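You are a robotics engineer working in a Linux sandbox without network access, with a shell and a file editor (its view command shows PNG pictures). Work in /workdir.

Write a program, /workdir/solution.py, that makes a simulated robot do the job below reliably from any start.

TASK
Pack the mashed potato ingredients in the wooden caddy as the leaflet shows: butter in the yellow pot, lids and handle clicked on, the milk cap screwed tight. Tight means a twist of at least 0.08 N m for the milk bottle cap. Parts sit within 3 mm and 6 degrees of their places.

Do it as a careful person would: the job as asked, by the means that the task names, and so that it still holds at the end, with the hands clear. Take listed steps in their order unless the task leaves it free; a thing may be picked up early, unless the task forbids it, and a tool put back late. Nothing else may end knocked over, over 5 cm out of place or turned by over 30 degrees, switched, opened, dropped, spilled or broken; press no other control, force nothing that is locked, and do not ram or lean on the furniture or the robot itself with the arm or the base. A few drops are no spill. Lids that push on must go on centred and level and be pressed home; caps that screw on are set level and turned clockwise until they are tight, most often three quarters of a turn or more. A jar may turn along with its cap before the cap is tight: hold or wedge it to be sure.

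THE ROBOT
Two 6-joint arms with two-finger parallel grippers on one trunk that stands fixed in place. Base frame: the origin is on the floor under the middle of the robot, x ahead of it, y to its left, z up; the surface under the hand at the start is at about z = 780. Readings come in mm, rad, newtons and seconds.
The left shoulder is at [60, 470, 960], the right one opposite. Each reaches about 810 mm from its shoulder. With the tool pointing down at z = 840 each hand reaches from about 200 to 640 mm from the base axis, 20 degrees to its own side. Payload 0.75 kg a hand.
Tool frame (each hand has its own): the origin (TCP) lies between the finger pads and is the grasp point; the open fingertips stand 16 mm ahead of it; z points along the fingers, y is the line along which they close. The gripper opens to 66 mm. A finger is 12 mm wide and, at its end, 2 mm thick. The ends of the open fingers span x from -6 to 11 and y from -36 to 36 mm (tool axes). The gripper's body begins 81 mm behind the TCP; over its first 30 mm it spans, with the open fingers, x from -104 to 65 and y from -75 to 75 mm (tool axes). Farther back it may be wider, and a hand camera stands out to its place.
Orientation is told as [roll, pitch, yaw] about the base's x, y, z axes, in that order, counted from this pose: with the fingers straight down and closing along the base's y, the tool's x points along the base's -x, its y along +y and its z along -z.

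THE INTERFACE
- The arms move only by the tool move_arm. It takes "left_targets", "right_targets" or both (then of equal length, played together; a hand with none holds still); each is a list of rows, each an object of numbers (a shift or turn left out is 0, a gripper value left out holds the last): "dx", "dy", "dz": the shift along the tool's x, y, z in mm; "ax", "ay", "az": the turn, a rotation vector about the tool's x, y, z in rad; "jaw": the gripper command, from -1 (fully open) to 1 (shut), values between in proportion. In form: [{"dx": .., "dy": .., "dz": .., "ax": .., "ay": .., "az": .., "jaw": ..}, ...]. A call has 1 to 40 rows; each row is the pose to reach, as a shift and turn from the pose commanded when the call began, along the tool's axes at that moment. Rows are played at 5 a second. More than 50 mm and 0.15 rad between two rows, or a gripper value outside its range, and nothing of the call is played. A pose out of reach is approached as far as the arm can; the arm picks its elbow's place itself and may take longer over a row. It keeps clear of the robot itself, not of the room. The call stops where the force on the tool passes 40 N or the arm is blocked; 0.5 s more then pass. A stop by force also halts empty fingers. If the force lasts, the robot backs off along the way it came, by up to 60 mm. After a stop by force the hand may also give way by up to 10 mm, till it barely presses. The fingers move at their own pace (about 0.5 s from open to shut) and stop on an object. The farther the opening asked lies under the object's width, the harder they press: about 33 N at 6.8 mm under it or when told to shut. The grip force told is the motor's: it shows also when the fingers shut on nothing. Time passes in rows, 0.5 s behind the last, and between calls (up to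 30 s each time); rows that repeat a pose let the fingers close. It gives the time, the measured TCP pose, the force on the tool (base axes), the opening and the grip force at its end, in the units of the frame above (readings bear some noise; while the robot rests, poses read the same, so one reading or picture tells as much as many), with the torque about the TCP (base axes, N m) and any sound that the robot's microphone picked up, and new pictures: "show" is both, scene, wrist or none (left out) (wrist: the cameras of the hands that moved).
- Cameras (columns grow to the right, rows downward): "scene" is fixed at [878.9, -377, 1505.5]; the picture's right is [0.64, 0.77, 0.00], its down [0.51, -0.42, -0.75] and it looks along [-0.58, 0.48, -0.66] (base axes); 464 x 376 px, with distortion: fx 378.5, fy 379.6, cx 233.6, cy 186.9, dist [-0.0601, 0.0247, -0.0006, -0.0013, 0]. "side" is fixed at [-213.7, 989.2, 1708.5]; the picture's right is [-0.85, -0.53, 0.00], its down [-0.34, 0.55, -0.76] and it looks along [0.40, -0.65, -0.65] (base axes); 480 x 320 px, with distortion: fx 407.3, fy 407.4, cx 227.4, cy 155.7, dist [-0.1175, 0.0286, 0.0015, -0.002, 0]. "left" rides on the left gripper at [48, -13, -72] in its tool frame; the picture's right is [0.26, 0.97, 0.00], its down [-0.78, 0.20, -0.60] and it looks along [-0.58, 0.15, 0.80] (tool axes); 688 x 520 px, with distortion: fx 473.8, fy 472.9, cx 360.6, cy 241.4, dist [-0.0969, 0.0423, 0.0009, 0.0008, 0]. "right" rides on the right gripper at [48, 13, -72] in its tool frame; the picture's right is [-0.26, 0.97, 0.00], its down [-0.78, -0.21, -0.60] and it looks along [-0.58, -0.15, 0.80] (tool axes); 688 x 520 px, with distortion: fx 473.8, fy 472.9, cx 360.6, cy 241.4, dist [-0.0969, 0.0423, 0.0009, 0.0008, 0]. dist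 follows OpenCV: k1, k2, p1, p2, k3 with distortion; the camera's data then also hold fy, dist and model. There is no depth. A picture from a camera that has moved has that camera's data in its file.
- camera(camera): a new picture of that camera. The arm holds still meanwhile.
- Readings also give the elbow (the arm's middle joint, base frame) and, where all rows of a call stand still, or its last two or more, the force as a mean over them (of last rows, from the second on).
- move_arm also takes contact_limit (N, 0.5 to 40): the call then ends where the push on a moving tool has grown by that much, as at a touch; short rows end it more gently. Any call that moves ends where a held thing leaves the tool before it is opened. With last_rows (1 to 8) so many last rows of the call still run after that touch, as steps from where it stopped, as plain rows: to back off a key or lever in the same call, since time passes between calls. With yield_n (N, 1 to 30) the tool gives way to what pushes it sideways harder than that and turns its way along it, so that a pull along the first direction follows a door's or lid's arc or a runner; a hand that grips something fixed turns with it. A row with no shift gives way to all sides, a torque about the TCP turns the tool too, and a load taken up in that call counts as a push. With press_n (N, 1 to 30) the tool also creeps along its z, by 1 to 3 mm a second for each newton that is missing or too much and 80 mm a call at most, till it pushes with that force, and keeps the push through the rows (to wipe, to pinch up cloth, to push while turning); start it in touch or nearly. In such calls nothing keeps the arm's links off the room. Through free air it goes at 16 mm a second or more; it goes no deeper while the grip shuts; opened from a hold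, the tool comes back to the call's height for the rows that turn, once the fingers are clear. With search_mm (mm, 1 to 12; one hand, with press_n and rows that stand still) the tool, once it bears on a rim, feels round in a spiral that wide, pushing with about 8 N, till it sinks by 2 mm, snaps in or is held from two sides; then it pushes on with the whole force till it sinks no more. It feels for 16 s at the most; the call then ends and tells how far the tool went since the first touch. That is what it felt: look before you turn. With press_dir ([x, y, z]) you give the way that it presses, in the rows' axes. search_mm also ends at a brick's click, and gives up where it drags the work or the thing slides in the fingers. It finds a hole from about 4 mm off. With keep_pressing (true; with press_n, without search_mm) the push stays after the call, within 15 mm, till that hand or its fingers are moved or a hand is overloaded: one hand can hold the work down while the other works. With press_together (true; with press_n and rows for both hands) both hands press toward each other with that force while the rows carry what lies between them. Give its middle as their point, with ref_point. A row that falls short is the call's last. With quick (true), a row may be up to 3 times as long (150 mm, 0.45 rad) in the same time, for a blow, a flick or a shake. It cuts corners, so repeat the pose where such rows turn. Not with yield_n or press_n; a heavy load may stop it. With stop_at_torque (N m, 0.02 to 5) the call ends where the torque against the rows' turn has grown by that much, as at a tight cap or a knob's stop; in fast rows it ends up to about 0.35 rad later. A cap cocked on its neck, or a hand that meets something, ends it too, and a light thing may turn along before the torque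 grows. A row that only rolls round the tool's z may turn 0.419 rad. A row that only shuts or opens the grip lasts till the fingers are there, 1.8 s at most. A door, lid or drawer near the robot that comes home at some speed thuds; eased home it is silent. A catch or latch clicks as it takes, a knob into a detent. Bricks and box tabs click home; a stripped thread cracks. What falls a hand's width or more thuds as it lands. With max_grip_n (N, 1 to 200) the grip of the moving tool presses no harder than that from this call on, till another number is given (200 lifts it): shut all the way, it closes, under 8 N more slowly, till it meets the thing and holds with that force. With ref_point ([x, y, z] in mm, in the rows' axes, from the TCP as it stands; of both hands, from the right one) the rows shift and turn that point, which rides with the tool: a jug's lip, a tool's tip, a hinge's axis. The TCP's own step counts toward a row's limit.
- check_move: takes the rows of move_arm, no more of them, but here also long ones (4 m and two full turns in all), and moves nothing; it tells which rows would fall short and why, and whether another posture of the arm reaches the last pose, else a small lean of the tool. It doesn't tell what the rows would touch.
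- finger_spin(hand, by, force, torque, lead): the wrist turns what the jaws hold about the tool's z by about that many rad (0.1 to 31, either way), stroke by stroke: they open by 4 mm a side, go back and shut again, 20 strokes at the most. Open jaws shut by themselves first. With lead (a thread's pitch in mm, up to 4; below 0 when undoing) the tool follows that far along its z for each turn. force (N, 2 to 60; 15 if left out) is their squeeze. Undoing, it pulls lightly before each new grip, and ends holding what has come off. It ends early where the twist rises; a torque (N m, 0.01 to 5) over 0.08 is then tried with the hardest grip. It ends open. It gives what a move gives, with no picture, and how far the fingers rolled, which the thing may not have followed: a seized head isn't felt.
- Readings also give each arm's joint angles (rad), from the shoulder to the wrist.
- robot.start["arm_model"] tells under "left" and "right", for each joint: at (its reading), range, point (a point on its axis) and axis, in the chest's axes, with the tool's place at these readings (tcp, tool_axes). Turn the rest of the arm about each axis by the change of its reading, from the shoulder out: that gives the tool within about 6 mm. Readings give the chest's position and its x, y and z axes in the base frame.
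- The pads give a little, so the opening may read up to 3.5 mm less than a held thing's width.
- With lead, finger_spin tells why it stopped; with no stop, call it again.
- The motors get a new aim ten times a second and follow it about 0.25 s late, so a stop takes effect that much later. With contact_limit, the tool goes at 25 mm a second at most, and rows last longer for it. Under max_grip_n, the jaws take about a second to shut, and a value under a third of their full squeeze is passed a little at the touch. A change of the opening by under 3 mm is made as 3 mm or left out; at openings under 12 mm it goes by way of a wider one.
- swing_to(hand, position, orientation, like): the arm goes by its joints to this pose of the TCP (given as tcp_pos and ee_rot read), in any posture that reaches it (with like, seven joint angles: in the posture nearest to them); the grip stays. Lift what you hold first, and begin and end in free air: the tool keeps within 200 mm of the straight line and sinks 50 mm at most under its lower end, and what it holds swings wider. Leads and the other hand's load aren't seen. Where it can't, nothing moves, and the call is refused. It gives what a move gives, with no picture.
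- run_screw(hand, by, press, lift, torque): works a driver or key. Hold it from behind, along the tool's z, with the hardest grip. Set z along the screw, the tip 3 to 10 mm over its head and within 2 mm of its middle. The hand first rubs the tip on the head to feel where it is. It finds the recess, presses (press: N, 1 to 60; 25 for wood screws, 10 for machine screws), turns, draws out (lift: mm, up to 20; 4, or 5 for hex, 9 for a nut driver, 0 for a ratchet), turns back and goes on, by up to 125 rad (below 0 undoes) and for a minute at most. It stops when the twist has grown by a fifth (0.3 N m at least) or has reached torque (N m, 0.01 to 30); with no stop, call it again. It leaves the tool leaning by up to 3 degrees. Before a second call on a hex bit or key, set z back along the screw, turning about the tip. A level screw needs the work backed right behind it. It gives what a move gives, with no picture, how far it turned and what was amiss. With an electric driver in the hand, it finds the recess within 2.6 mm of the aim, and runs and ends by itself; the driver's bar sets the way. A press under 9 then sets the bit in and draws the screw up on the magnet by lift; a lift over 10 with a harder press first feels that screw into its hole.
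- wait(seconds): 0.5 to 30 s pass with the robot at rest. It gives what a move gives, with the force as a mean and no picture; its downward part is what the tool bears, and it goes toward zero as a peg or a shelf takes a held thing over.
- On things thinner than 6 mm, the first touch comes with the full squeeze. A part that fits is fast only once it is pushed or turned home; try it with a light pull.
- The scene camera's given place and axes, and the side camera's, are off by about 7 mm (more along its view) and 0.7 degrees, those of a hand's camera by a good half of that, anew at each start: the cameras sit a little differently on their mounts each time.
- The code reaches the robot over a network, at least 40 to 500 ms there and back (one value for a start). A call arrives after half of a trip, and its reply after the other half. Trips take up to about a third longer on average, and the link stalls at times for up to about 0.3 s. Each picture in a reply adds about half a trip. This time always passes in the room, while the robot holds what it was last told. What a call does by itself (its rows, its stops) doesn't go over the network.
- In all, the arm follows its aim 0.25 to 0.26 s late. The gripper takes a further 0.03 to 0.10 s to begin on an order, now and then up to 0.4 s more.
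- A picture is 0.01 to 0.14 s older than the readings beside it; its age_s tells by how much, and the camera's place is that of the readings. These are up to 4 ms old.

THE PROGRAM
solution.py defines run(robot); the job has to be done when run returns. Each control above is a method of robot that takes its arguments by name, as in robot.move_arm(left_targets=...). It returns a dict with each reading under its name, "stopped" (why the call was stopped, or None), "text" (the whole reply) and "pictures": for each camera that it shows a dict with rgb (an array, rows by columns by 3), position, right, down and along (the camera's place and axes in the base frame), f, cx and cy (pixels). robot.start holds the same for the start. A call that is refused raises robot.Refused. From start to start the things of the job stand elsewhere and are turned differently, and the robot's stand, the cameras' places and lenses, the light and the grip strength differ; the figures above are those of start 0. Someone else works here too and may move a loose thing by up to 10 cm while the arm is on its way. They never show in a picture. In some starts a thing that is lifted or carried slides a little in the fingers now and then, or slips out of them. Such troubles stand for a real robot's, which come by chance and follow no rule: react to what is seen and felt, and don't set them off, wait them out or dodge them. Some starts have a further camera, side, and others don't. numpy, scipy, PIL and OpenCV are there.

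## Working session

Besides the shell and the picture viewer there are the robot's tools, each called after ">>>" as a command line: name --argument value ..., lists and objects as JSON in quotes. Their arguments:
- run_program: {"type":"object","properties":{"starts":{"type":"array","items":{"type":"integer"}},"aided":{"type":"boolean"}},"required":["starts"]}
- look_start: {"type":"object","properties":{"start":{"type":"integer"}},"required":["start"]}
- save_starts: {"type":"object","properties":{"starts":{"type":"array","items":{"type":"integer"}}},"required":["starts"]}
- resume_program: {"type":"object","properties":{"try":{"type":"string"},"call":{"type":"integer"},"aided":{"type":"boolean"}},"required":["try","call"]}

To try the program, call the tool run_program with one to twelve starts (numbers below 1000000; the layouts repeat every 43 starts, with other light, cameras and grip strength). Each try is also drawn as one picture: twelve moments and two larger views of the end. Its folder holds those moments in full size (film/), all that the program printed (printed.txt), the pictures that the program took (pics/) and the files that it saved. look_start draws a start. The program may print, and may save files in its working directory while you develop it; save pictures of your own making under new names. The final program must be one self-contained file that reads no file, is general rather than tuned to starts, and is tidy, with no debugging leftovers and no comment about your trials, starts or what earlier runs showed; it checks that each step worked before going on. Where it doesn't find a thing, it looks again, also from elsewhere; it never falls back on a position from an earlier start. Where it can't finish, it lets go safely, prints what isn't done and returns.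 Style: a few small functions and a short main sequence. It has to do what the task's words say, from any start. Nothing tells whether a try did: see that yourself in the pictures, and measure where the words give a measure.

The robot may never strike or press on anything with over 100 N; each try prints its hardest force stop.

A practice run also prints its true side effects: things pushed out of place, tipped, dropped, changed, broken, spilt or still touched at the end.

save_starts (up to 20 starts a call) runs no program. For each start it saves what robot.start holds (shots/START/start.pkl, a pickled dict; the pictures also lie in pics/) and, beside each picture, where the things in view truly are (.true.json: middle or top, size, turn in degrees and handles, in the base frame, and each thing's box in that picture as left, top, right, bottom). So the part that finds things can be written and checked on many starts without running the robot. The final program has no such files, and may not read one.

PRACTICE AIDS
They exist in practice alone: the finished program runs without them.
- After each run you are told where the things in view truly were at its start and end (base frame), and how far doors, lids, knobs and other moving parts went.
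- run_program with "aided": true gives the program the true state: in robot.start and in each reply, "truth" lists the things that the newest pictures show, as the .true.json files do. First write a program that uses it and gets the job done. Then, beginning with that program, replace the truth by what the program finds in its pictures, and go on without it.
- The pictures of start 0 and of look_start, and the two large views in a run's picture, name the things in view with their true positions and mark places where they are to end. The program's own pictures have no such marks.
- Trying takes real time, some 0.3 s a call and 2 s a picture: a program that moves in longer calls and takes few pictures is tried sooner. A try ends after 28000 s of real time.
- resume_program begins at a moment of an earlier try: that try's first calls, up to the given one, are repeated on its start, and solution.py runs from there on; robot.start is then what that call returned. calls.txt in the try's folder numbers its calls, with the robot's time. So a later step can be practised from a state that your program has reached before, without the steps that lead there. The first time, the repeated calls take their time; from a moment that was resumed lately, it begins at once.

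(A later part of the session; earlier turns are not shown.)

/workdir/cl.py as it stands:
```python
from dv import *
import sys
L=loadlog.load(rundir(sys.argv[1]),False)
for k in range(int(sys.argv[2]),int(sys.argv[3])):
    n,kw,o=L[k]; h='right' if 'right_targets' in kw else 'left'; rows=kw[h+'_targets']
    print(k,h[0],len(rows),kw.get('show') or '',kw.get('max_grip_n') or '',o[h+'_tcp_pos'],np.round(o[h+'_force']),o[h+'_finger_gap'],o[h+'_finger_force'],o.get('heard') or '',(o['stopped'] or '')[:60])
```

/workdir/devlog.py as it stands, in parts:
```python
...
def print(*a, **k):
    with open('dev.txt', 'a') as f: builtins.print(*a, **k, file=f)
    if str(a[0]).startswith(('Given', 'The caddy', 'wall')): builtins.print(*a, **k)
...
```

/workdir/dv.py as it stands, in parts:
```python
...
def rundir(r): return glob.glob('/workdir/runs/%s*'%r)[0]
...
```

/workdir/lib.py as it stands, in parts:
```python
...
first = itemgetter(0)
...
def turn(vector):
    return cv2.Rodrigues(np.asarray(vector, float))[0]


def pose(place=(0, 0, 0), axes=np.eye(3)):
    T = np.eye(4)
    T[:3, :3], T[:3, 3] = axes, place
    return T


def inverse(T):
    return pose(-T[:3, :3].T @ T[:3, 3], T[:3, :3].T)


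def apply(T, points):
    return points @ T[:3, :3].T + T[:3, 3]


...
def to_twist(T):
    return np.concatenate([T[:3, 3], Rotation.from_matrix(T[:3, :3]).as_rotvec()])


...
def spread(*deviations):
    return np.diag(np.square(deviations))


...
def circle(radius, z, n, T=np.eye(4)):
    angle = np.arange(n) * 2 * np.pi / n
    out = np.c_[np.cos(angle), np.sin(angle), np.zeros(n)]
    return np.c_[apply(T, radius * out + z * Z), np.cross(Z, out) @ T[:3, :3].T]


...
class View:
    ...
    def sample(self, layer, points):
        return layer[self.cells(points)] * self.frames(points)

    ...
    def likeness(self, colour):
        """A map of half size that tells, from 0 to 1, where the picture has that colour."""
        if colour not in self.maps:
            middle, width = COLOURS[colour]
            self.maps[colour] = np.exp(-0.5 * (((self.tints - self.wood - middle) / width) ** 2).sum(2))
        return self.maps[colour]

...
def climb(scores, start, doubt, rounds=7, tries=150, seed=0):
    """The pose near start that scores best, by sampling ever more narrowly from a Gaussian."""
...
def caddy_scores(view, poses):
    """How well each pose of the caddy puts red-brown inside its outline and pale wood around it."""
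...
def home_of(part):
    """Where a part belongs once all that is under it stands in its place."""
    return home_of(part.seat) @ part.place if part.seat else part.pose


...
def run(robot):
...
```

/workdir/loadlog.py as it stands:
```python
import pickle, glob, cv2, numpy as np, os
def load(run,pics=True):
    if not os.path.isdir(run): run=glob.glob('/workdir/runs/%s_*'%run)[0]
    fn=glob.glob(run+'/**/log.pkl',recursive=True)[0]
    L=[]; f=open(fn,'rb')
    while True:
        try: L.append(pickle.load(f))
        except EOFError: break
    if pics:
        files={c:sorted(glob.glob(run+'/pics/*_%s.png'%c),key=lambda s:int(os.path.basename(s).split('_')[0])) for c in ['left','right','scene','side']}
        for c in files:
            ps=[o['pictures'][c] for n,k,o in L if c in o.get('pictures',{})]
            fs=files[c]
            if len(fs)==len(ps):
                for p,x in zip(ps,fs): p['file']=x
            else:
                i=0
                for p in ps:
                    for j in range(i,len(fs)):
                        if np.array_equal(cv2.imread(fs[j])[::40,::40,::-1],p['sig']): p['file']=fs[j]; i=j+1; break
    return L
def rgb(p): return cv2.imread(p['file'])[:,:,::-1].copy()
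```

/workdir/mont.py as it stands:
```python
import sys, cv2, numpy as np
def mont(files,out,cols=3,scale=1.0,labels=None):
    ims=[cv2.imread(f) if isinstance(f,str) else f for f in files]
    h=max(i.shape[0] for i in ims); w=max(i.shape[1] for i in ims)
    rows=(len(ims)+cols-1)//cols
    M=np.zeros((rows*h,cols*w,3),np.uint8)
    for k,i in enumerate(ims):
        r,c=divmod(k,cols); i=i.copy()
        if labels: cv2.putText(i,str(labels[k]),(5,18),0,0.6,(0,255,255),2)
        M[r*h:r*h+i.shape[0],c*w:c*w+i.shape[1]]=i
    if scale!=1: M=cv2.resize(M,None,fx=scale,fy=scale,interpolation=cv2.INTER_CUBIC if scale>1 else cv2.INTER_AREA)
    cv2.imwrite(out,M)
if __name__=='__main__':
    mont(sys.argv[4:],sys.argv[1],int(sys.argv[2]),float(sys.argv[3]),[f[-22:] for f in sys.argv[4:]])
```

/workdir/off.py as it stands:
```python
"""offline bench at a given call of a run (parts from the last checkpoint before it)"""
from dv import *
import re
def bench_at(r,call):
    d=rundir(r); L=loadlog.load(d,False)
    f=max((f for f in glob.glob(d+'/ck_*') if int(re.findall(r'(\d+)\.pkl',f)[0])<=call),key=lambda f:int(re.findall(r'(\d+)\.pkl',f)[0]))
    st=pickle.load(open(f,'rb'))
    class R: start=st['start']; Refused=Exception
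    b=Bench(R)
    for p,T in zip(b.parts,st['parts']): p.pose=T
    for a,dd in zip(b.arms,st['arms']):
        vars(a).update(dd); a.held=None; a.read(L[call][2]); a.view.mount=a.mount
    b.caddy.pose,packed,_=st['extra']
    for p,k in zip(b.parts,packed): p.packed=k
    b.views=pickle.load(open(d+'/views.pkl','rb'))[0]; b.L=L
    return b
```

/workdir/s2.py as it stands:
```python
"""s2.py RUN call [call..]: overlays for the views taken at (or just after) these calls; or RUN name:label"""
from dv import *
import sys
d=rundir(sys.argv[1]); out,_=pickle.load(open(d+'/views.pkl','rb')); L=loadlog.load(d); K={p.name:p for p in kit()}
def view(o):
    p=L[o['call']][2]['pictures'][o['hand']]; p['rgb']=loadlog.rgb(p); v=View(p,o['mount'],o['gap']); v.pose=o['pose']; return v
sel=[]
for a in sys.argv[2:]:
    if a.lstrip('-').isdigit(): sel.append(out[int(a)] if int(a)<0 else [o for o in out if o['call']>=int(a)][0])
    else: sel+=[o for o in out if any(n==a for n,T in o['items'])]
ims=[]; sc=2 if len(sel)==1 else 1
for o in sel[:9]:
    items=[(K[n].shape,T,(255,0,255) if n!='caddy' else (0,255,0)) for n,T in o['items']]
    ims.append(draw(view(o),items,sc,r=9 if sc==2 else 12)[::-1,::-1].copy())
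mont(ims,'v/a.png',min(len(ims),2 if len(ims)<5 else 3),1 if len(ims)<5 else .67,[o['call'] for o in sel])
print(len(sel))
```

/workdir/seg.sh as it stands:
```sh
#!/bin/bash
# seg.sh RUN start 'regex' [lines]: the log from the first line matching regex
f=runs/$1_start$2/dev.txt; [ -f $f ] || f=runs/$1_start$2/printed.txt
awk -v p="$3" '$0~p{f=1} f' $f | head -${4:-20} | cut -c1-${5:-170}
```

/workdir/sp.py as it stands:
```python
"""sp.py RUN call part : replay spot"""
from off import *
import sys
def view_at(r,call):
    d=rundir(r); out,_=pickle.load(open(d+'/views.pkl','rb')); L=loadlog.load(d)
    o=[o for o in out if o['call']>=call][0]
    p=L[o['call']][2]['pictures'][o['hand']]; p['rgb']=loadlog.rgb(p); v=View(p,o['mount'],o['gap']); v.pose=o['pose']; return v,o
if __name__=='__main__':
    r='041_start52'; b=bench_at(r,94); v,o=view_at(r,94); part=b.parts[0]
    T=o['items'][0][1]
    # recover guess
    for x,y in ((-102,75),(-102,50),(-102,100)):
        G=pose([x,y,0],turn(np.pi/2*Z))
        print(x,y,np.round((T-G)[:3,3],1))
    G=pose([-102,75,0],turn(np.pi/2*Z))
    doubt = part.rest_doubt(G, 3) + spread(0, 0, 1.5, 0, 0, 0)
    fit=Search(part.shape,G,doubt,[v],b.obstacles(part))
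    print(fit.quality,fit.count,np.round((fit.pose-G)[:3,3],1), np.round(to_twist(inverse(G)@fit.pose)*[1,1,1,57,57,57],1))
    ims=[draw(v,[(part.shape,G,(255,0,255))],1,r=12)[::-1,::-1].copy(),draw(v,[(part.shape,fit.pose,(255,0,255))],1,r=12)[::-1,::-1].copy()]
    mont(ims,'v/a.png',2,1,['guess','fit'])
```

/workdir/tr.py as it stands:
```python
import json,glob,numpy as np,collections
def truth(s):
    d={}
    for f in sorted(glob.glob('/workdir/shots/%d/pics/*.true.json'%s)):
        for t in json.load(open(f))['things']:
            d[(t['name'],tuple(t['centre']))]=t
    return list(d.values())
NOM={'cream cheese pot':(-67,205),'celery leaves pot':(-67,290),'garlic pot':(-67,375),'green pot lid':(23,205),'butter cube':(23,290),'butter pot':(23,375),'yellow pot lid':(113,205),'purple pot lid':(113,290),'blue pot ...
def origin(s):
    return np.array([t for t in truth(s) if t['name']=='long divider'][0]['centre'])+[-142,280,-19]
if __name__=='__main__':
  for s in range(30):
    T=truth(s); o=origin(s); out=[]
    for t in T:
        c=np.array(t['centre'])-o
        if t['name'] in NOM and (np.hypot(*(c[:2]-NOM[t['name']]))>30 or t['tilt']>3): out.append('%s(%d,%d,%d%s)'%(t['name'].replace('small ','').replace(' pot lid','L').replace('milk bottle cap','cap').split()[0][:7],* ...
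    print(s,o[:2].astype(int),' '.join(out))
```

```bash
cd /workdir && ./seg.sh 042 11 '^butter left' 40 | cut -c1-200;  ./seg.sh 042 10 '^salt right' 30 | cut -c1-200; grep seek runs/042_start10/dev.txt | head -16;  ./seg.sh 042 17 '^handle left' 70 | cut -c1-200
```

```text
butter left True cost 0.05 tilt 5 t891 call 297
    spot butter q0.87 n57 [1.7 1.1 -0.6 -0.1 0.1 1.7]
    grip [0.2 1.1 0.5 -0.2 0.3 -0.1] F [0.6 -1.0 -0.2] gap 24.0 
    track caddy q0.84 n270 [-0.3 -0.0 -0.1 -0.0 0.1 0.0]
    held butter q0.73 n59 [1.5 0.7 -0.2 -1.0 -1.6 -0.4]
    spot yellow pot q0.89 n106 [0.1 0.2 0.2 0.2 0.0 -0.0]
    at 46 [-0.1 0.5 45.7 0.2 0.0 -0.0] F [-2.7 4.0 -1.3] gap 24.0 
    at 12 [-0.4 -1.0 14.2 -0.3 0.1 0.0] F [-1.2 2.5 -1.0] gap 23.7 
    track caddy q0.70 n268 [0.9 0.0 0.4 0.3 -0.3 -0.0]
    spot butter q0.39 n38 [-1.1 2.8 -0.1 -0.1 -0.1 12.5]
    track caddy q0.39 n355 [-1.4 -0.0 -0.3 -0.3 0.2 0.1]
    track caddy q0.39 n355 [-1.4 -0.0 -0.3 -0.3 0.2 0.1]
    track caddy q0.25 n148 [11.7 -132.7 0.1 -0.2 0.2 9.9]
    track caddy q0.52 n498 [-1.6 0.2 -0.2 -0.4 0.2 0.1]
    track caddy q0.52 n498 [-1.6 0.2 -0.2 -0.4 0.2 0.1]
    track caddy q0.68 n462 [-1.5 0.9 0.6 -0.3 0.4 0.1]
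    spot butter q0.05 n42 [0.3 0.2 0.0 0.0 -0.0 6.8]
    track caddy q0.70 n560 [0.3 -0.2 -0.2 0.0 -0.0 -0.0]
    spot butter q0.22 n37 [-0.5 -0.1 -0.0 -0.0 0.0 -28.3]
Trying again: the butter is not seen in its place
    track caddy q0.37 n503 [-0.8 -0.6 -1.0 0.0 0.0 -0.1]
    track caddy q0.37 n503 [-0.8 -0.6 -1.0 0.0 0.0 -0.1]
    track caddy q0.33 n336 [-0.8 -38.1 0.8 0.1 -0.1 -0.4]
    seek butter 0.25 [87.3 -120.6 0.0 0.0]
    seek butter 0.33 [86.7 -119.2 0.4 0.5]
    seek butter 0.17 [-102.1 -158.1 0.1 0.1]
Trying again: the butter is not to be seen
    track caddy q0.38 n528 [-0.7 -0.6 -1.3 -0.0 0.0 -0.1]
    track caddy q0.38 n528 [-0.7 -0.6 -1.3 -0.0 0.0 -0.1]
    track caddy q0.25 n337 [-2.3 -98.2 1.0 0.2 -0.0 -2.6]
    seek butter 0.25 [-29.3 -132.1 0.0 0.1]
    seek butter 0.25 [92.4 -117.5 0.3 0.3]
    seek butter 0.20 [73.0 -126.7 -0.1 0.2]
Trying again: the butter is not to be seen
    track caddy q0.37 n556 [-0.4 -1.1 -1.5 0.1 -0.1 -0.0]
    track caddy q0.37 n556 [-0.4 -1.2 -1.6 0.1 -0.1 -0.0]
    track caddy q0.24 n418 [-0.4 -83.1 0.6 0.1 -0.1 -0.5]
    seek butter 0.23 [-96.2 -96.9 0.1 0.1]
    seek butter 0.23 [91.8 -119.1 0.1 0.2]
    seek butter 0.20 [-102.1 -75.6 -0.3 0.1]
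salt right True cost 0.01 tilt 0 t1313 call 504
    spot salt q0.43 n104 [0.6 -0.8 0.0 -0.1 0.0 -0.0]
Trying again: the salt is not where it was, or out of reach
    track caddy q0.74 n680 [0.6 0.8 -2.1 0.1 -0.0 0.1]
    seek salt 0.54 [-18.9 -466.5 -11.4 0.2]
salt right True cost 0.01 tilt 0 t1347 call 518
    spot salt q0.43 n105 [0.6 0.0 -0.1 -0.0 0.0 -0.0]
Trying again: the salt is not where it was, or out of reach
    track caddy q0.73 n684 [0.2 -0.4 0.1 -0.0 -0.0 -0.0]
    seek salt 0.49 [-18.7 -466.4 -11.5 0.2]
    seek salt 0.45 [-18.7 -466.0 -11.8 0.1]
salt right True cost 0.01 tilt 0 t1430 call 549
    spot salt q0.44 n105 [0.4 -0.3 0.2 -0.2 0.0 -0.0]
Trying again: the salt is not where it was, or out of reach
    track caddy q0.74 n682 [0.1 0.1 0.1 0.0 0.0 0.0]
    seek salt 0.43 [-18.7 -466.3 -11.7 0.2]
    seek salt 0.38 [-18.8 -466.2 -11.7 0.1]
    seek salt 0.36 [189.3 -111.2 2.4 95.7]
Trying again: the salt is not to be seen
    track caddy q0.74 n688 [-0.1 0.2 0.1 0.0 -0.0 0.0]
    seek salt 0.44 [-18.9 -466.4 -11.5 0.1]
    seek salt 0.39 [-18.8 -466.1 -11.5 0.1]
    seek salt 0.34 [183.9 -57.2 -7.6 27.5]
Trying again: the salt is not to be seen
    track caddy q0.74 n687 [0.1 -0.2 -0.3 -0.1 -0.0 -0.1]
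    seek salt 0.45 [-18.9 -466.5 -11.1 0.2]
    seek salt 0.40 [-18.6 -466.0 -11.7 0.0]
    seek salt 0.37 [188.6 -47.4 2.6 105.8]
Trying again: the salt is not to be seen
    track caddy q0.74 n682 [-0.3 0.3 0.5 0.0 0.0 0.0]
    seek blue lid 0.69 [114.8 374.4 -0.0 0.0]
    seek green lid 0.78 [24.9 204.7 0.1 0.3]
    seek purple lid 0.79 [115.0 289.4 -0.1 0.2]
    seek yellow lid 0.81 [115.2 204.5 -0.4 0.5]
    seek blue pot 0.61 [-64.8 204.9 0.5 0.2]
    seek green pot 0.61 [-64.7 289.2 0.3 0.5]
    seek purple pot 0.60 [-59.3 394.1 0.1 0.2]
    seek yellow pot 0.70 [34.9 372.5 0.6 0.2]
    seek butter 0.70 [24.9 289.7 -0.1 0.4]
    seek milk bottle 0.68 [-55.0 -194.9 0.1 0.2]
    seek milk cap 0.75 [-69.9 -265.1 0.2 0.1]
    seek pepper 0.65 [46.3 -433.4 4.4 92.0]
    seek salt 0.54 [-18.7 -465.5 -11.5 0.1]
    seek pepper top 0.71 [-72.5 -320.2 0.1 0.3]
    seek salt top 0.67 [-48.6 -519.8 -11.2 0.1]
    seek salt 0.54 [-18.9 -466.5 -11.4 0.2]
handle left True cost 1.96 tilt 53 t1691 call 633
    spot handle q0.75 n177 [-3.3 4.7 0.0 0.1 -0.2 0.4]
    grip [0.9 -0.8 0.9 0.1 0.1 0.1] F [1.4 -0.4 -0.6] gap 18.5 
    track caddy q0.72 n543 [0.8 -0.0 -0.7 0.0 -0.1 -0.1]
    track caddy q0.67 n425 [-0.5 0.2 0.3 0.2 0.2 0.2]
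    held handle q0.68 n601 [6.9 -5.6 0.2 -0.2 -1.4 -0.3]
    held handle q0.69 n598 [6.2 -6.5 0.2 -0.2 -1.1 -0.3]
    held handle q0.70 n598 [6.1 -6.5 0.2 -0.2 -1.0 -0.3]
   ends [-5.8 -6.8 40.6] [-5.8 -4.7 43.4]
    track caddy q0.68 n417 [0.3 0.7 0.2 0.0 -0.0 0.0]
    track caddy q0.73 n463 [-0.5 -0.3 0.1 -0.1 -0.1 -0.0]
    held handle q0.68 n610 [2.1 1.3 0.6 -0.1 -1.2 0.4]
    held handle q0.69 n608 [2.2 1.5 0.6 -0.1 -1.2 0.4]
    held handle q0.69 n607 [2.3 1.5 0.6 -0.1 -1.2 0.5]
   ends [ 1.4 -0.6 17.1] [ 1.9 -3.1 33.9]
    track caddy q0.71 n521 [0.5 -0.2 -0.5 0.0 -0.0 -0.1]
    track caddy q0.65 n347 [-0.2 1.5 1.4 0.2 0.1 0.1]
    held handle q0.68 n491 [3.6 0.8 0.8 -0.1 -1.5 -0.1]
    held handle q0.68 n491 [3.7 0.9 0.8 -0.1 -1.6 -0.1]
    held handle q0.68 n491 [3.7 0.9 0.8 -0.1 -1.6 -0.0]
   ends [ 0.1 -1.2  9. ] [ 0.1 -1.4  8.7]
    track caddy q0.71 n470 [0.3 -1.8 -1.0 -0.2 0.0 -0.0]
    track caddy q0.71 n481 [-0.0 -0.1 -0.1 0.0 -0.1 -0.1]
    held handle q0.62 n498 [0.3 -0.4 -1.8 0.2 -0.0 -0.1]
    held handle q0.62 n498 [0.2 -0.2 -2.4 0.3 0.2 -0.1]
    held handle q0.62 n498 [0.2 -0.1 -2.6 0.3 0.2 -0.1]
   ends [-0.2 -1.9  1.9] [-0.2 -1.5  1.8]
    press 8 
    press 14 
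    press 19 
    press 20 
    press 26 snap
    track caddy q0.13 n335 [-1.8 -1.0 -0.3 0.1 0.1 -0.0]
    track caddy q0.16 n344 [-8.3 -11.0 -0.4 0.2 0.1 0.1]
    track caddy q0.28 n227 [-31.3 -17.6 -0.9 0.2 0.1 14.6]
    track caddy q0.16 n334 [1.2 -5.7 -0.5 0.2 0.1 -1.2]
    track caddy q0.19 n393 [15.6 -11.3 0.6 0.2 0.1 -0.9]
    track caddy q0.16 n236 [-1.3 -1.3 0.2 0.2 0.1 -0.4]
    track caddy q0.20 n240 [0.6 -6.3 0.5 0.1 0.0 0.9]
    track caddy q0.43 n9 [-93.0 -102.0 -0.6 0.1 0.1 11.3]
    track caddy q0.20 n383 [3.1 -1.1 1.3 0.1 0.1 -0.9]
    track caddy q0.24 n226 [-14.2 -6.7 1.0 0.1 -0.0 -0.9]
    track caddy q0.36 n297 [20.2 62.1 0.7 0.0 0.2 13.7]
Trying again: the yellow lid is not seen in its place
    track caddy q0.14 n624 [1.7 -0.4 0.0 0.2 0.1 -0.4]
    track caddy q0.17 n611 [12.0 -7.0 0.4 0.1 0.0 -1.6]
    track caddy q0.20 n565 [-7.9 -85.8 -0.4 0.1 0.0 14.1]
    seek yellow lid 0.18 [21.7 21.7 55.5 0.1]
    seek yellow lid 0.17 [18.6 21.4 56.0 0.2]
    seek yellow lid 0.22 [18.5 22.3 55.8 0.3]
Trying again: the yellow lid is not to be seen
    track caddy q0.14 n590 [1.6 1.4 -0.0 0.2 0.0 -0.6]
    track caddy q0.17 n531 [-13.0 -12.9 -1.0 0.3 -0.0 -0.6]
    track caddy q0.21 n563 [-8.3 -85.4 -0.0 0.0 0.0 14.0]
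    seek yellow lid 0.19 [20.0 20.9 55.9 0.1]
    seek yellow lid 0.18 [20.0 21.6 55.8 0.2]
    seek yellow lid 0.16 [139.1 -315.0 -0.5 0.1]
Trying again: the yellow lid is not to be seen
    track caddy q0.14 n594 [0.7 0.8 -0.3 0.2 0.1 1.5]
    track caddy q0.16 n534 [-13.3 -13.5 -0.6 0.2 0.0 -0.9]
    track caddy q0.21 n559 [-8.7 -86.4 -1.0 0.1 0.1 13.9]
    seek yellow lid 0.17 [21.6 21.4 55.9 0.4]
    seek yellow lid 0.19 [-1.7 -26.6 5.8 0.0]
    seek yellow lid 0.18 [20.7 22.1 55.5 0.3]
Trying again: the yellow lid is not to be seen
    track caddy q0.14 n590 [1.9 1.1 1.3 0.1 0.1 -1.0]
    track caddy q0.16 n503 [9.5 10.4 -0.1 0.2 0.1 -1.4]
    track caddy q0.19 n558 [-7.5 -90.6 0.3 0.2 0.1 13.8]
    seek yellow lid 0.19 [20.2 21.8 54.8 0.3]
    seek yellow lid 0.18 [0.5 -32.4 5.2 0.2]
```

```bash
cd /workdir && python3 cl.py 042_start11 304 322; python3 s2.py 042_start11 308 316 319 322 325 328
```

```text
304 l 6   [396.2, 285.7, 822.7] [ 1. -0. -1.] 38.7 0.0  
305 l 3  4 [395.8, 285.8, 822.8] [ 1. -1. -0.] 24.0 3.9  
306 l 8   [397.0, 285.7, 843.1] [ 0.  0. -0.] 24.0 4.5  
307 l 25   [397.4, -7.9, 892.6] [ 4. -5.  0.] 24.0 4.8  
308 l 7   [372.9, -6.4, 920.2] [-1.  0. -1.] 24.0 3.7  
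309 l 1 wrist  [372.9, -6.5, 920.3] [ 0. -0. -1.] 24.0 4.3  
310 l 7   [396.0, -8.0, 893.7] [ 2. -1. -0.] 24.0 4.0  
311 l 6   [397.1, -11.1, 892.5] [-4.  7. -2.] 24.0 4.0  
312 l 4   [397.9, -10.5, 889.3] [-3.  3. -2.] 24.0 4.1  
313 l 4   [396.5, -9.6, 888.2] [-3.  4. -1.] 24.0 3.8  
314 l 17   [397.1, -10.7, 854.2] [ 4. -5.  4.] 23.7 3.3  
315 l 4   [394.5, -7.5, 854.3] [-2.  5. -2.] 23.7 3.1  
316 l 4   [396.8, -10.6, 856.9] [ 2. -1. -0.] 23.7 3.8  
317 l 4   [395.2, -9.8, 855.8] [-2.  2. -1.] 23.7 3.4  
318 l 4   [397.0, -10.7, 857.4] [-1.  2. -2.] 23.7 3.9  
319 l 4   [396.0, -10.6, 856.7] [-1.  2. -1.] 23.7 3.4  
320 l 3   [396.7, -10.6, 857.7] [-0.  1. -0.] 23.7 0.1  
321 l 9   [397.2, -10.8, 876.2] [ 6. -6.  0.] 24.0 0.0  
6
```

View /workdir/v/a.png

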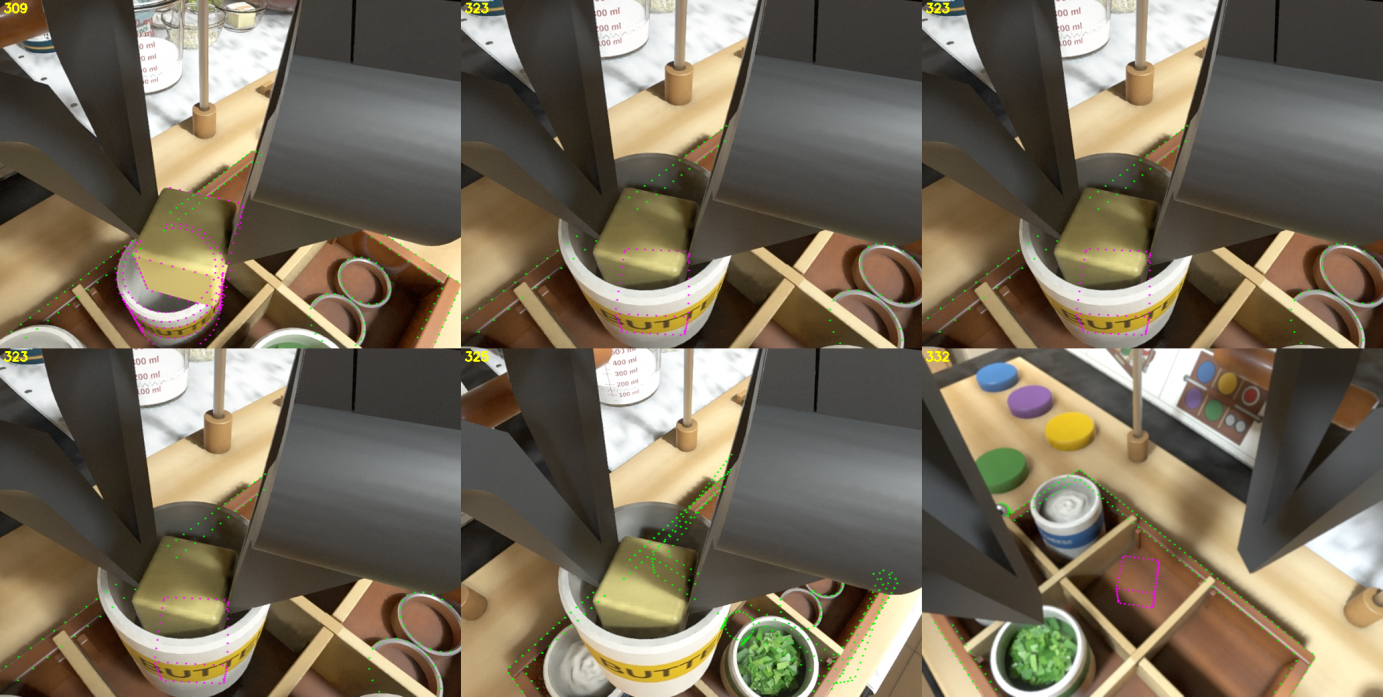

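```bash
cd /workdir && python3 s2.py 042_start10 508 520 && cp v/a.png v/b.png; grep -n "" runs/042_start17/calls.txt | sed -n 690,700p | cut -c1-100; python3 cl.py 042_start17 684 725
```

```text
2
690:690 1846.0 s move_arm
691:691 1852.5 s move_arm
692:692 1853.5 s move_arm
693:693 1859.9 s move_arm
694:694 1860.9 s move_arm
695:695 1868.5 s move_arm
696:696 1870.9 s move_arm
697:697 1877.6 s move_arm
698:698 1879.2 s move_arm
699:699 1880.2 s move_arm
700:700 1887.0 s move_arm
684 l 7   [445.2, -8.6, 967.7] [-3.  4. 24.] 1.4 0.0  
685 l 3   [445.8, -8.8, 969.9] [ 2. -4. -1.] 4.2 0.1  
686 l 7   [444.7, -8.6, 966.8] [-2.  4. 27.] 1.1 0.0 snap 
687 l 3   [445.3, -8.7, 968.2] [-1. -2.  1.] 4.5 1.0  
688 l 3   [447.7, -7.7, 973.4] [ 3. -1.  2.] 17.6 0.0  
689 l 7   [444.8, -4.4, 974.3] [ 1.  0. -9.] 19.0 2.8  
690 l 3   [449.3, -3.5, 991.0] [ 2.  3. -2.] 65.5 0.0  
691 l 26   [410.9, 50.2, 981.8] [-1.  0. -2.] 65.8 0.1  
692 l 1 wrist  [410.9, 50.2, 982.0] [-0. -0. -1.] 65.8 0.1  
693 l 17   [422.1, -5.5, 961.3] [1. 2. 0.] 66.1 0.3  
694 l 1 wrist  [422.1, -5.5, 961.3] [ 2. -0.  0.] 66.1 0.1  
695 l 27   [317.8, 438.2, 1115.8] [-1. -1. -1.] 65.8 0.0  
696 l 8   [260.6, 469.8, 1110.2] [ 1. -1.  1.] 65.8 0.1  
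697 r 27   [417.9, -78.0, 972.8] [-2. -2. -2.] 65.5 0.1  
698 r 4   [417.7, -76.0, 964.2] [-2. -2. -1.] 65.5 0.0  
699 r 1 wrist  [417.6, -76.0, 964.4] [-2. -1. -1.] 65.5 0.1  
700 r 20   [416.5, 10.6, 965.0] [ -6. -10.  -2.] 65.5 0.0  
701 r 1 wrist  [416.5, 10.7, 965.1] [-6. -9. -2.] 65.5 0.0  
702 r 27   [296.3, -452.2, 1110.6] [ 1. -1.  1.] 65.5 0.1  
703 r 6   [259.6, -470.0, 1110.1] [ 1.  0. -0.] 65.5 0.0  
704 l 3   [260.2, 470.2, 1111.3] [-0. -0.  0.] 65.8 0.1  
705 l 25   [370.9, 72.0, 1021.7] [-3.  4. -3.] 65.8 0.2  
706 l 1 wrist  [370.9, 72.0, 1021.9] [-2.  4. -3.] 65.8 0.0  
707 l 3   [370.6, 71.6, 1022.9] [-1.  1. -2.] 65.8 0.0  
708 l 13   [356.5, -7.9, 1006.4] [ 4. -6.  3.] 65.8 0.1  
709 l 1 wrist  [356.5, -7.9, 1006.1] [ 3. -5.  2.] 65.8 0.0  
710 l 14   [409.2, 77.4, 1018.8] [-3.  2. -2.] 65.8 0.1  
711 l 1 wrist  [409.3, 77.5, 1019.1] [-2.  3. -2.] 65.8 0.0  
712 l 13   [486.6, 141.4, 1011.3] [ 1. -1.  0.] 65.8 0.1  
713 l 1 wrist  [486.9, 141.4, 1012.2] [-4.  3. -2.] 65.8 0.1  
714 l 3   [486.9, 141.4, 1012.4] [-1.  0. -0.] 65.8 0.2  
715 l 22   [324.2, -12.6, 1006.7] [ 2. -5.  2.] 65.8 0.0  
716 l 1 wrist  [324.1, -12.6, 1006.7] [ 0. -2.  1.] 65.8 0.0  
717 l 22   [452.9, 126.3, 1009.5] [-0.  0.  0.] 65.8 0.0  
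718 l 1 wrist  [453.0, 126.4, 1009.7] [ 0.  0. -0.] 65.8 0.1  
719 l 14   [380.9, 252.7, 1059.6] [ 2. -1. -0.] 65.8 0.0  
720 l 1 wrist  [381.0, 252.6, 1059.6] [ 1.  0. -0.] 65.8 0.2  
721 l 14   [467.1, 435.5, 1079.1] [ 3. -1.  1.] 65.8 0.2  
722 l 1 wrist  [467.0, 435.6, 1078.9] [ 3. -1.  1.] 65.8 0.1  
723 l 9   [420.6, 546.6, 1062.0] [-0. -1.  0.] 65.8 0.1  
724 l 1 wrist  [420.8, 546.3, 1062.2] [-1.  0. -1.] 65.8 0.1  
```

View /workdir/v/b.png

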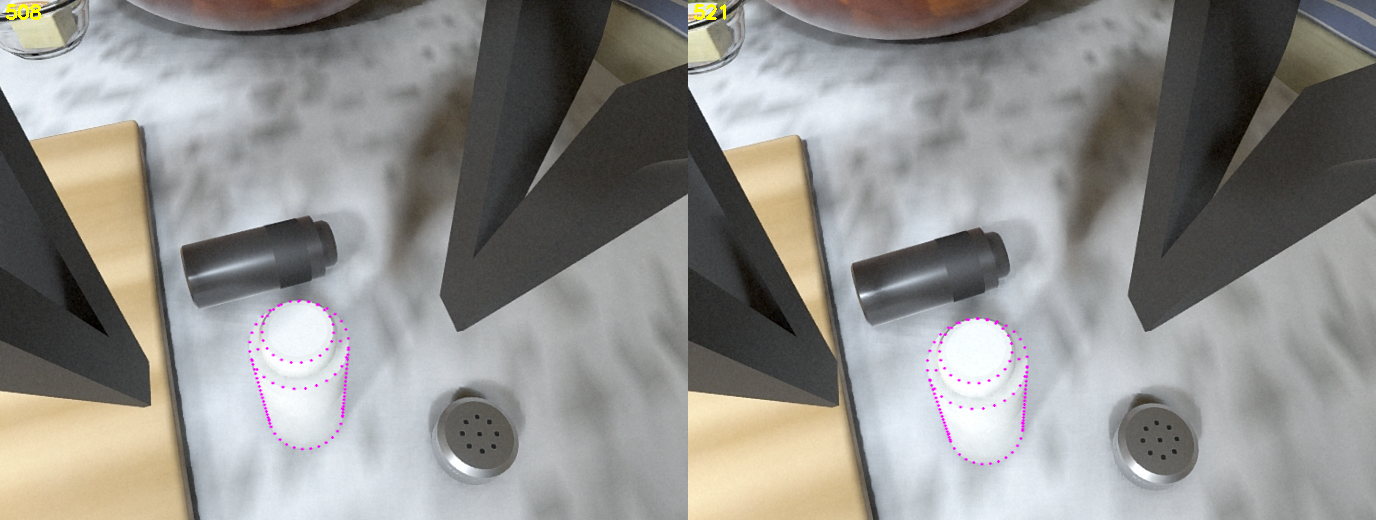

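```bash
cd /workdir && grep -A8 -h "^   ends" runs/04[12]_start*/dev.txt | grep -c snap; for d in runs/04[12]_start*; do echo -n "$d: "; awk '/^handle/{f=1; printf "%s ", $0} f&&/press/{printf "%s%s ",$2,$3} END{print ""}' $d/dev.txt | sed 's/True cost//; s/call [0-9]*//'; done; python3 cl.py 042_start17 668 686 ; python3 s2.py 042_start17 692 694 706 709
```

```text
15
runs/041_start1: handle right  0.34 tilt 22 t1774  8 14snap 
runs/041_start15: handle right  0.16 tilt 14 t1875  8 14 19snap 
runs/041_start21: handle left  0.09 tilt 10 t1807  8 14snap 
runs/041_start22: handle left  1.44 tilt 44 t1870  8 14 19snap 
runs/041_start27: handle left  0.89 tilt 31 t2159  8 14 19 20snap 
runs/041_start4: handle right  0.75 tilt 31 t1838  8 14 19snap 
runs/041_start46: handle right  2.65 tilt 53 t1990  8 14snap 
runs/041_start52: 
runs/041_start56: handle right  1.83 tilt 51 t1814  8 14 19snap 
runs/042_start10: 
runs/042_start11: 
runs/042_start12: handle left  0.34 tilt 22 t1693  8 14 19snap 
runs/042_start17: handle left  1.96 tilt 53 t1691  8 14 19 20 26snap 
runs/042_start19: 
runs/042_start2: handle left  0.18 tilt 14 t1683  8snap 
runs/042_start5: handle right  0.66 tilt 28 t1942  8 14snap 
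runs/042_start7: handle right  0.36 tilt 22 t1737  8 14 19 20 26snap 
runs/042_start8: handle left  1.39 tilt 44 t1739  8 14snap 
runs/042_start95: handle left  2.48 tilt 53 t1756  8snap 
668 r 6   [371.2, -174.7, 1093.6] [ 0.  1. -0.] 65.5 0.0  
669 r 1 wrist  [371.2, -174.6, 1093.7] [-0.  0.  1.] 65.5 0.1  
670 r 20   [261.1, -468.1, 1108.7] [ 1.  1. -0.] 65.5 0.0  
671 l 7   [449.4, -6.8, 948.7] [-2.  1. 13.] 18.5 33.1  
672 l 2   [449.3, -7.1, 949.2] [-0. -2.  2.] 18.5 33.2  
673 l 7   [449.5, -7.0, 948.4] [-2. -1. 19.] 18.5 32.9  
674 l 3   [449.5, -7.2, 949.2] [-1. -1.  1.] 18.5 32.9  
675 l 7   [449.5, -6.9, 948.2] [-2.  2. 24.] 18.5 32.8  
676 l 3   [449.3, -7.1, 949.1] [-0. -2. -0.] 18.5 32.4  
677 l 3   [450.3, -6.7, 949.6] [ 0. -1. -1.] 26.6 0.1  
678 l 11   [432.2, 3.5, 966.7] [ 1. -2. -0.] 26.6 0.1  
679 l 3   [432.1, 3.6, 966.8] [ 0. -1. -0.] 66.1 0.0  
680 l 7   [443.7, -8.1, 986.6] [ 1. -2.  1.] 66.1 0.1  
681 l 4   [444.1, -8.6, 985.9] [ 1. -2. -0.] 66.1 0.1  
682 l 3   [444.4, -8.4, 986.2] [ 1. -2. -0.] 4.2 0.0  
683 l 13   [445.5, -9.0, 970.0] [-1. -0.  1.] 3.9 0.0  
684 l 7   [445.2, -8.6, 967.7] [-3.  4. 24.] 1.4 0.0  
685 l 3   [445.8, -8.8, 969.9] [ 2. -4. -1.] 4.2 0.1  
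4
```

View /workdir/v/a.png

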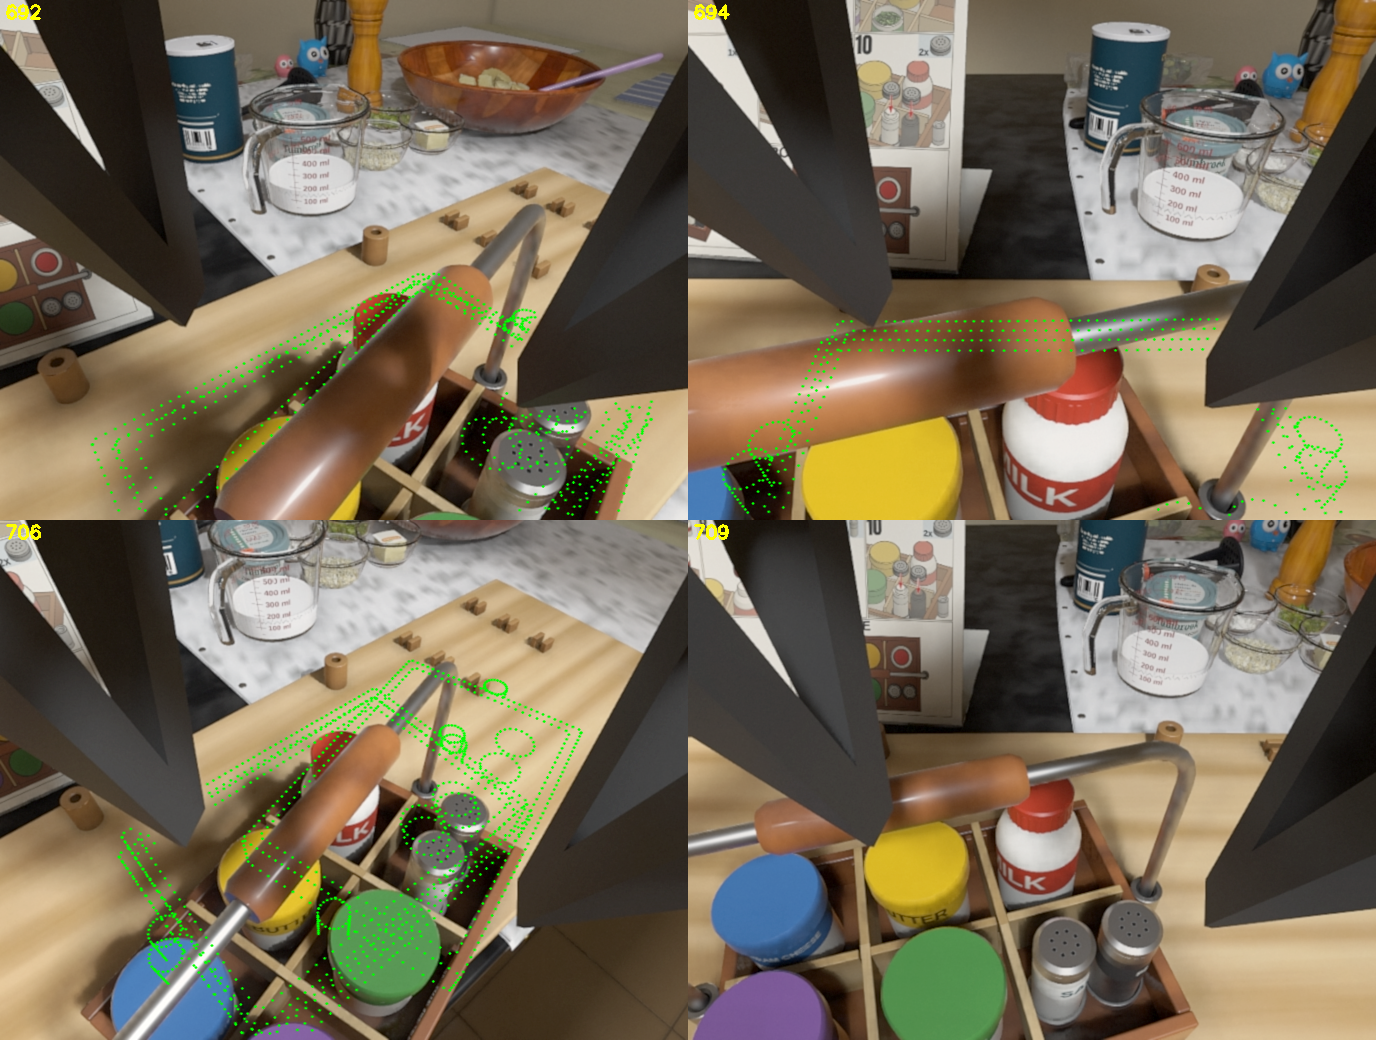

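```bash
cd /workdir && python3 - <<'EOF'
from dv import *
for r in ('040_start9','042_start7','041_start27'):
    d=rundir(r); L=loadlog.load(d,False)
    ks=[k for k,(n,kw,o) in enumerate(L) if o.get('heard') and 'snap' in o['heard']]
    k=ks[-1]; print(r,k)
    import subprocess; print(subprocess.run(['python3','cl.py',r,str(k-4),str(k+7)],capture_output=True,text=True).stdout)
EOF
```

```text
040_start9 937
933 l 3   [490.0, 80.1, 967.4] [1. 0. 1.] 65.5 0.1  
934 l 3   [489.7, 80.3, 967.0] [1. 0. 0.] 4.6 0.2  
935 l 7   [501.6, 61.6, 974.9] [-0. -1. -0.] 4.6 0.0  
936 l 9   [501.6, 61.2, 968.4] [ 0. -0.  2.] 4.1 0.2  
937 l 7   [501.4, 61.3, 965.4] [-2.  1. 24.] 1.9 0.1 snap 
938 l 3   [502.0, 61.4, 966.6] [ 2. -3.  2.] 4.3 0.0  
939 l 7   [500.0, 63.8, 967.6] [ 2. -3. -8.] 5.4 2.1  
940 l 3   [506.5, 66.4, 989.1] [ 4. -2.  0.] 65.3 0.1  
941 l 28   [460.1, 119.3, 980.5] [-0. -0. -1.] 66.0 0.1  
942 l 1 wrist  [460.5, 119.3, 980.7] [ 0. -1.  0.] 66.0 0.0  
943 l 17   [469.4, 59.9, 946.5] [ 4. -0.  5.] 66.0 0.5  

042_start7 765
761 r 3   [307.2, -2.8, 985.5] [ 0.  1. -1.] 4.8 0.0  
762 r 12   [307.6, -0.9, 971.3] [2. 0. 1.] 4.8 0.1  
763 r 7   [307.4, -1.0, 970.3] [-1. -2. 23.] 4.4 0.0  
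764 r 3   [307.8, -0.7, 971.3] [-2. -4. -1.] 4.8 0.4  
765 r 7   [307.2, -0.6, 969.3] [ 1. -1. 34.] 4.4 0.1 snap 
766 r 3   [307.5, -1.0, 969.8] [-1. -0. -0.] 4.8 0.1  
767 r 3   [308.2, -1.8, 970.2] [-1. -1. -2.] 17.6 0.1  
768 r 7   [308.7, -3.2, 992.2] [-1.  0. -0.] 17.6 0.1  
769 r 3   [308.6, -3.1, 992.4] [1. 1. 0.] 66.0 0.2  
770 r 27   [269.6, -461.1, 1106.8] [1. 1. 1.] 66.0 0.1  
771 r 4   [259.8, -469.9, 1109.6] [ 2. -0. -0.] 66.0 0.0  

041_start27 843
839 l 7   [457.9, 90.4, 989.1] [ 2. -2.  0.] 65.8 0.0  
840 l 4   [459.5, 91.6, 988.1] [ 2. -1.  1.] 65.8 0.1  
841 l 3   [459.5, 91.5, 988.4] [-1.  1. -0.] 5.9 0.2  
842 l 12   [461.3, 91.1, 970.8] [-0.  1.  1.] 5.9 0.1  
843 l 7   [460.4, 91.0, 968.2] [ 2. -3. 26.] 3.9 0.1 snap 
844 l 3   [460.5, 91.2, 969.1] [0. 1. 2.] 5.6 0.1  
845 l 3   [460.5, 91.5, 970.4] [-0.  0. -1.] 17.9 0.1  
846 l 8   [459.2, 91.0, 993.2] [ 1. -2.  0.] 17.9 0.1  
847 l 3   [458.8, 91.3, 993.2] [-2.  1. -2.] 66.1 0.1  
848 l 15   [479.3, 164.7, 956.1] [ 0.  0. -1.] 66.1 0.1  
849 l 1 wrist  [479.2, 164.7, 956.2] [ 1.  1. -0.] 66.1 0.0  
```

```bash
cd /workdir
cat > cs.py <<'EOF'
from sp import *
import lib, time
r='042_start17'; b=bench_at(r,700)
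for p in b.parts: p.packed=True
for p in b.parts: p.pose=home_of(p)
truthT=pose([-48,49,0],turn(np.radians(15)*Z))
def scores(view,poses,spots):
    s=caddy_scores(view,poses)
    own=inverse(view.pose)@poses
    for colour,point in spots:
        s=s+view.sample(view.likeness(colour),own[:,:3,:3]@point+own[:,:3,3])/12
    return s
spots=[(p.paint[-1][4],apply(inverse(b.caddy.pose)@p.pose,d+p.height*Z)) for p in b.parts if p.kind=='lid' for d in circle(20,0,3)[:,:3]]
for call in (706,709,711,713,716,718):
    v,o=view_at(r,call); t=time.time()
    G=product(np.arange(-104,105,16),np.arange(-128,129,16),(-0.2,0,0.2))
    poses=np.array([pose([x,y,0],turn(a*Z)) for x,y,a in G])
    out=[]
    for sp in ([],spots):
        f=partial(scores,v,spots=sp)
        T=climb(f,poses[f(poses).argmax()],spread(8,8,3,1e-4,1e-4,0.1),4,80)
        out.append((np.round(to_twist(T)[[0,1,5]]*[1,1,57]),round(f(T[None])[0],2),round(f(truthT[None])[0],2)))
    print(call,out,round(time.time()-t,1))
EOF
python3 cs.py
```

```text
706 [(array([ -86., -132.,   15.]), np.float32(0.04), np.float32(0.07)), (array([-53.,  49.,  16.]), np.float64(0.42), np.float64(0.44))] 0.6
709 [(array([ 38., -75.,   5.]), np.float32(0.13), np.float32(-0.01)), (array([-51.,  47.,  17.]), np.float64(0.62), np.float64(0.66))] 0.6
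711 [(array([-18.,  48.,  -4.]), np.float32(0.1), np.float32(0.03)), (array([-45.,  47.,  17.]), np.float64(0.63), np.float64(0.48))] 0.6
713 [(array([ -59., -111.,    2.]), np.float32(0.15), np.float32(-0.02)), (array([-47.,  48.,  17.]), np.float64(0.5), np.float64(0.43))] 0.6
716 [(array([ 55.,  45., -13.]), np.float32(0.07), np.float32(0.04)), (array([-52.,  47.,  16.]), np.float64(0.85), np.float64(0.85))] 0.6
718 [(array([  -6., -110.,   15.]), np.float32(0.14), np.float32(0.03)), (array([-50.,  48.,  18.]), np.float64(0.55), np.float64(0.52))] 0.6
```

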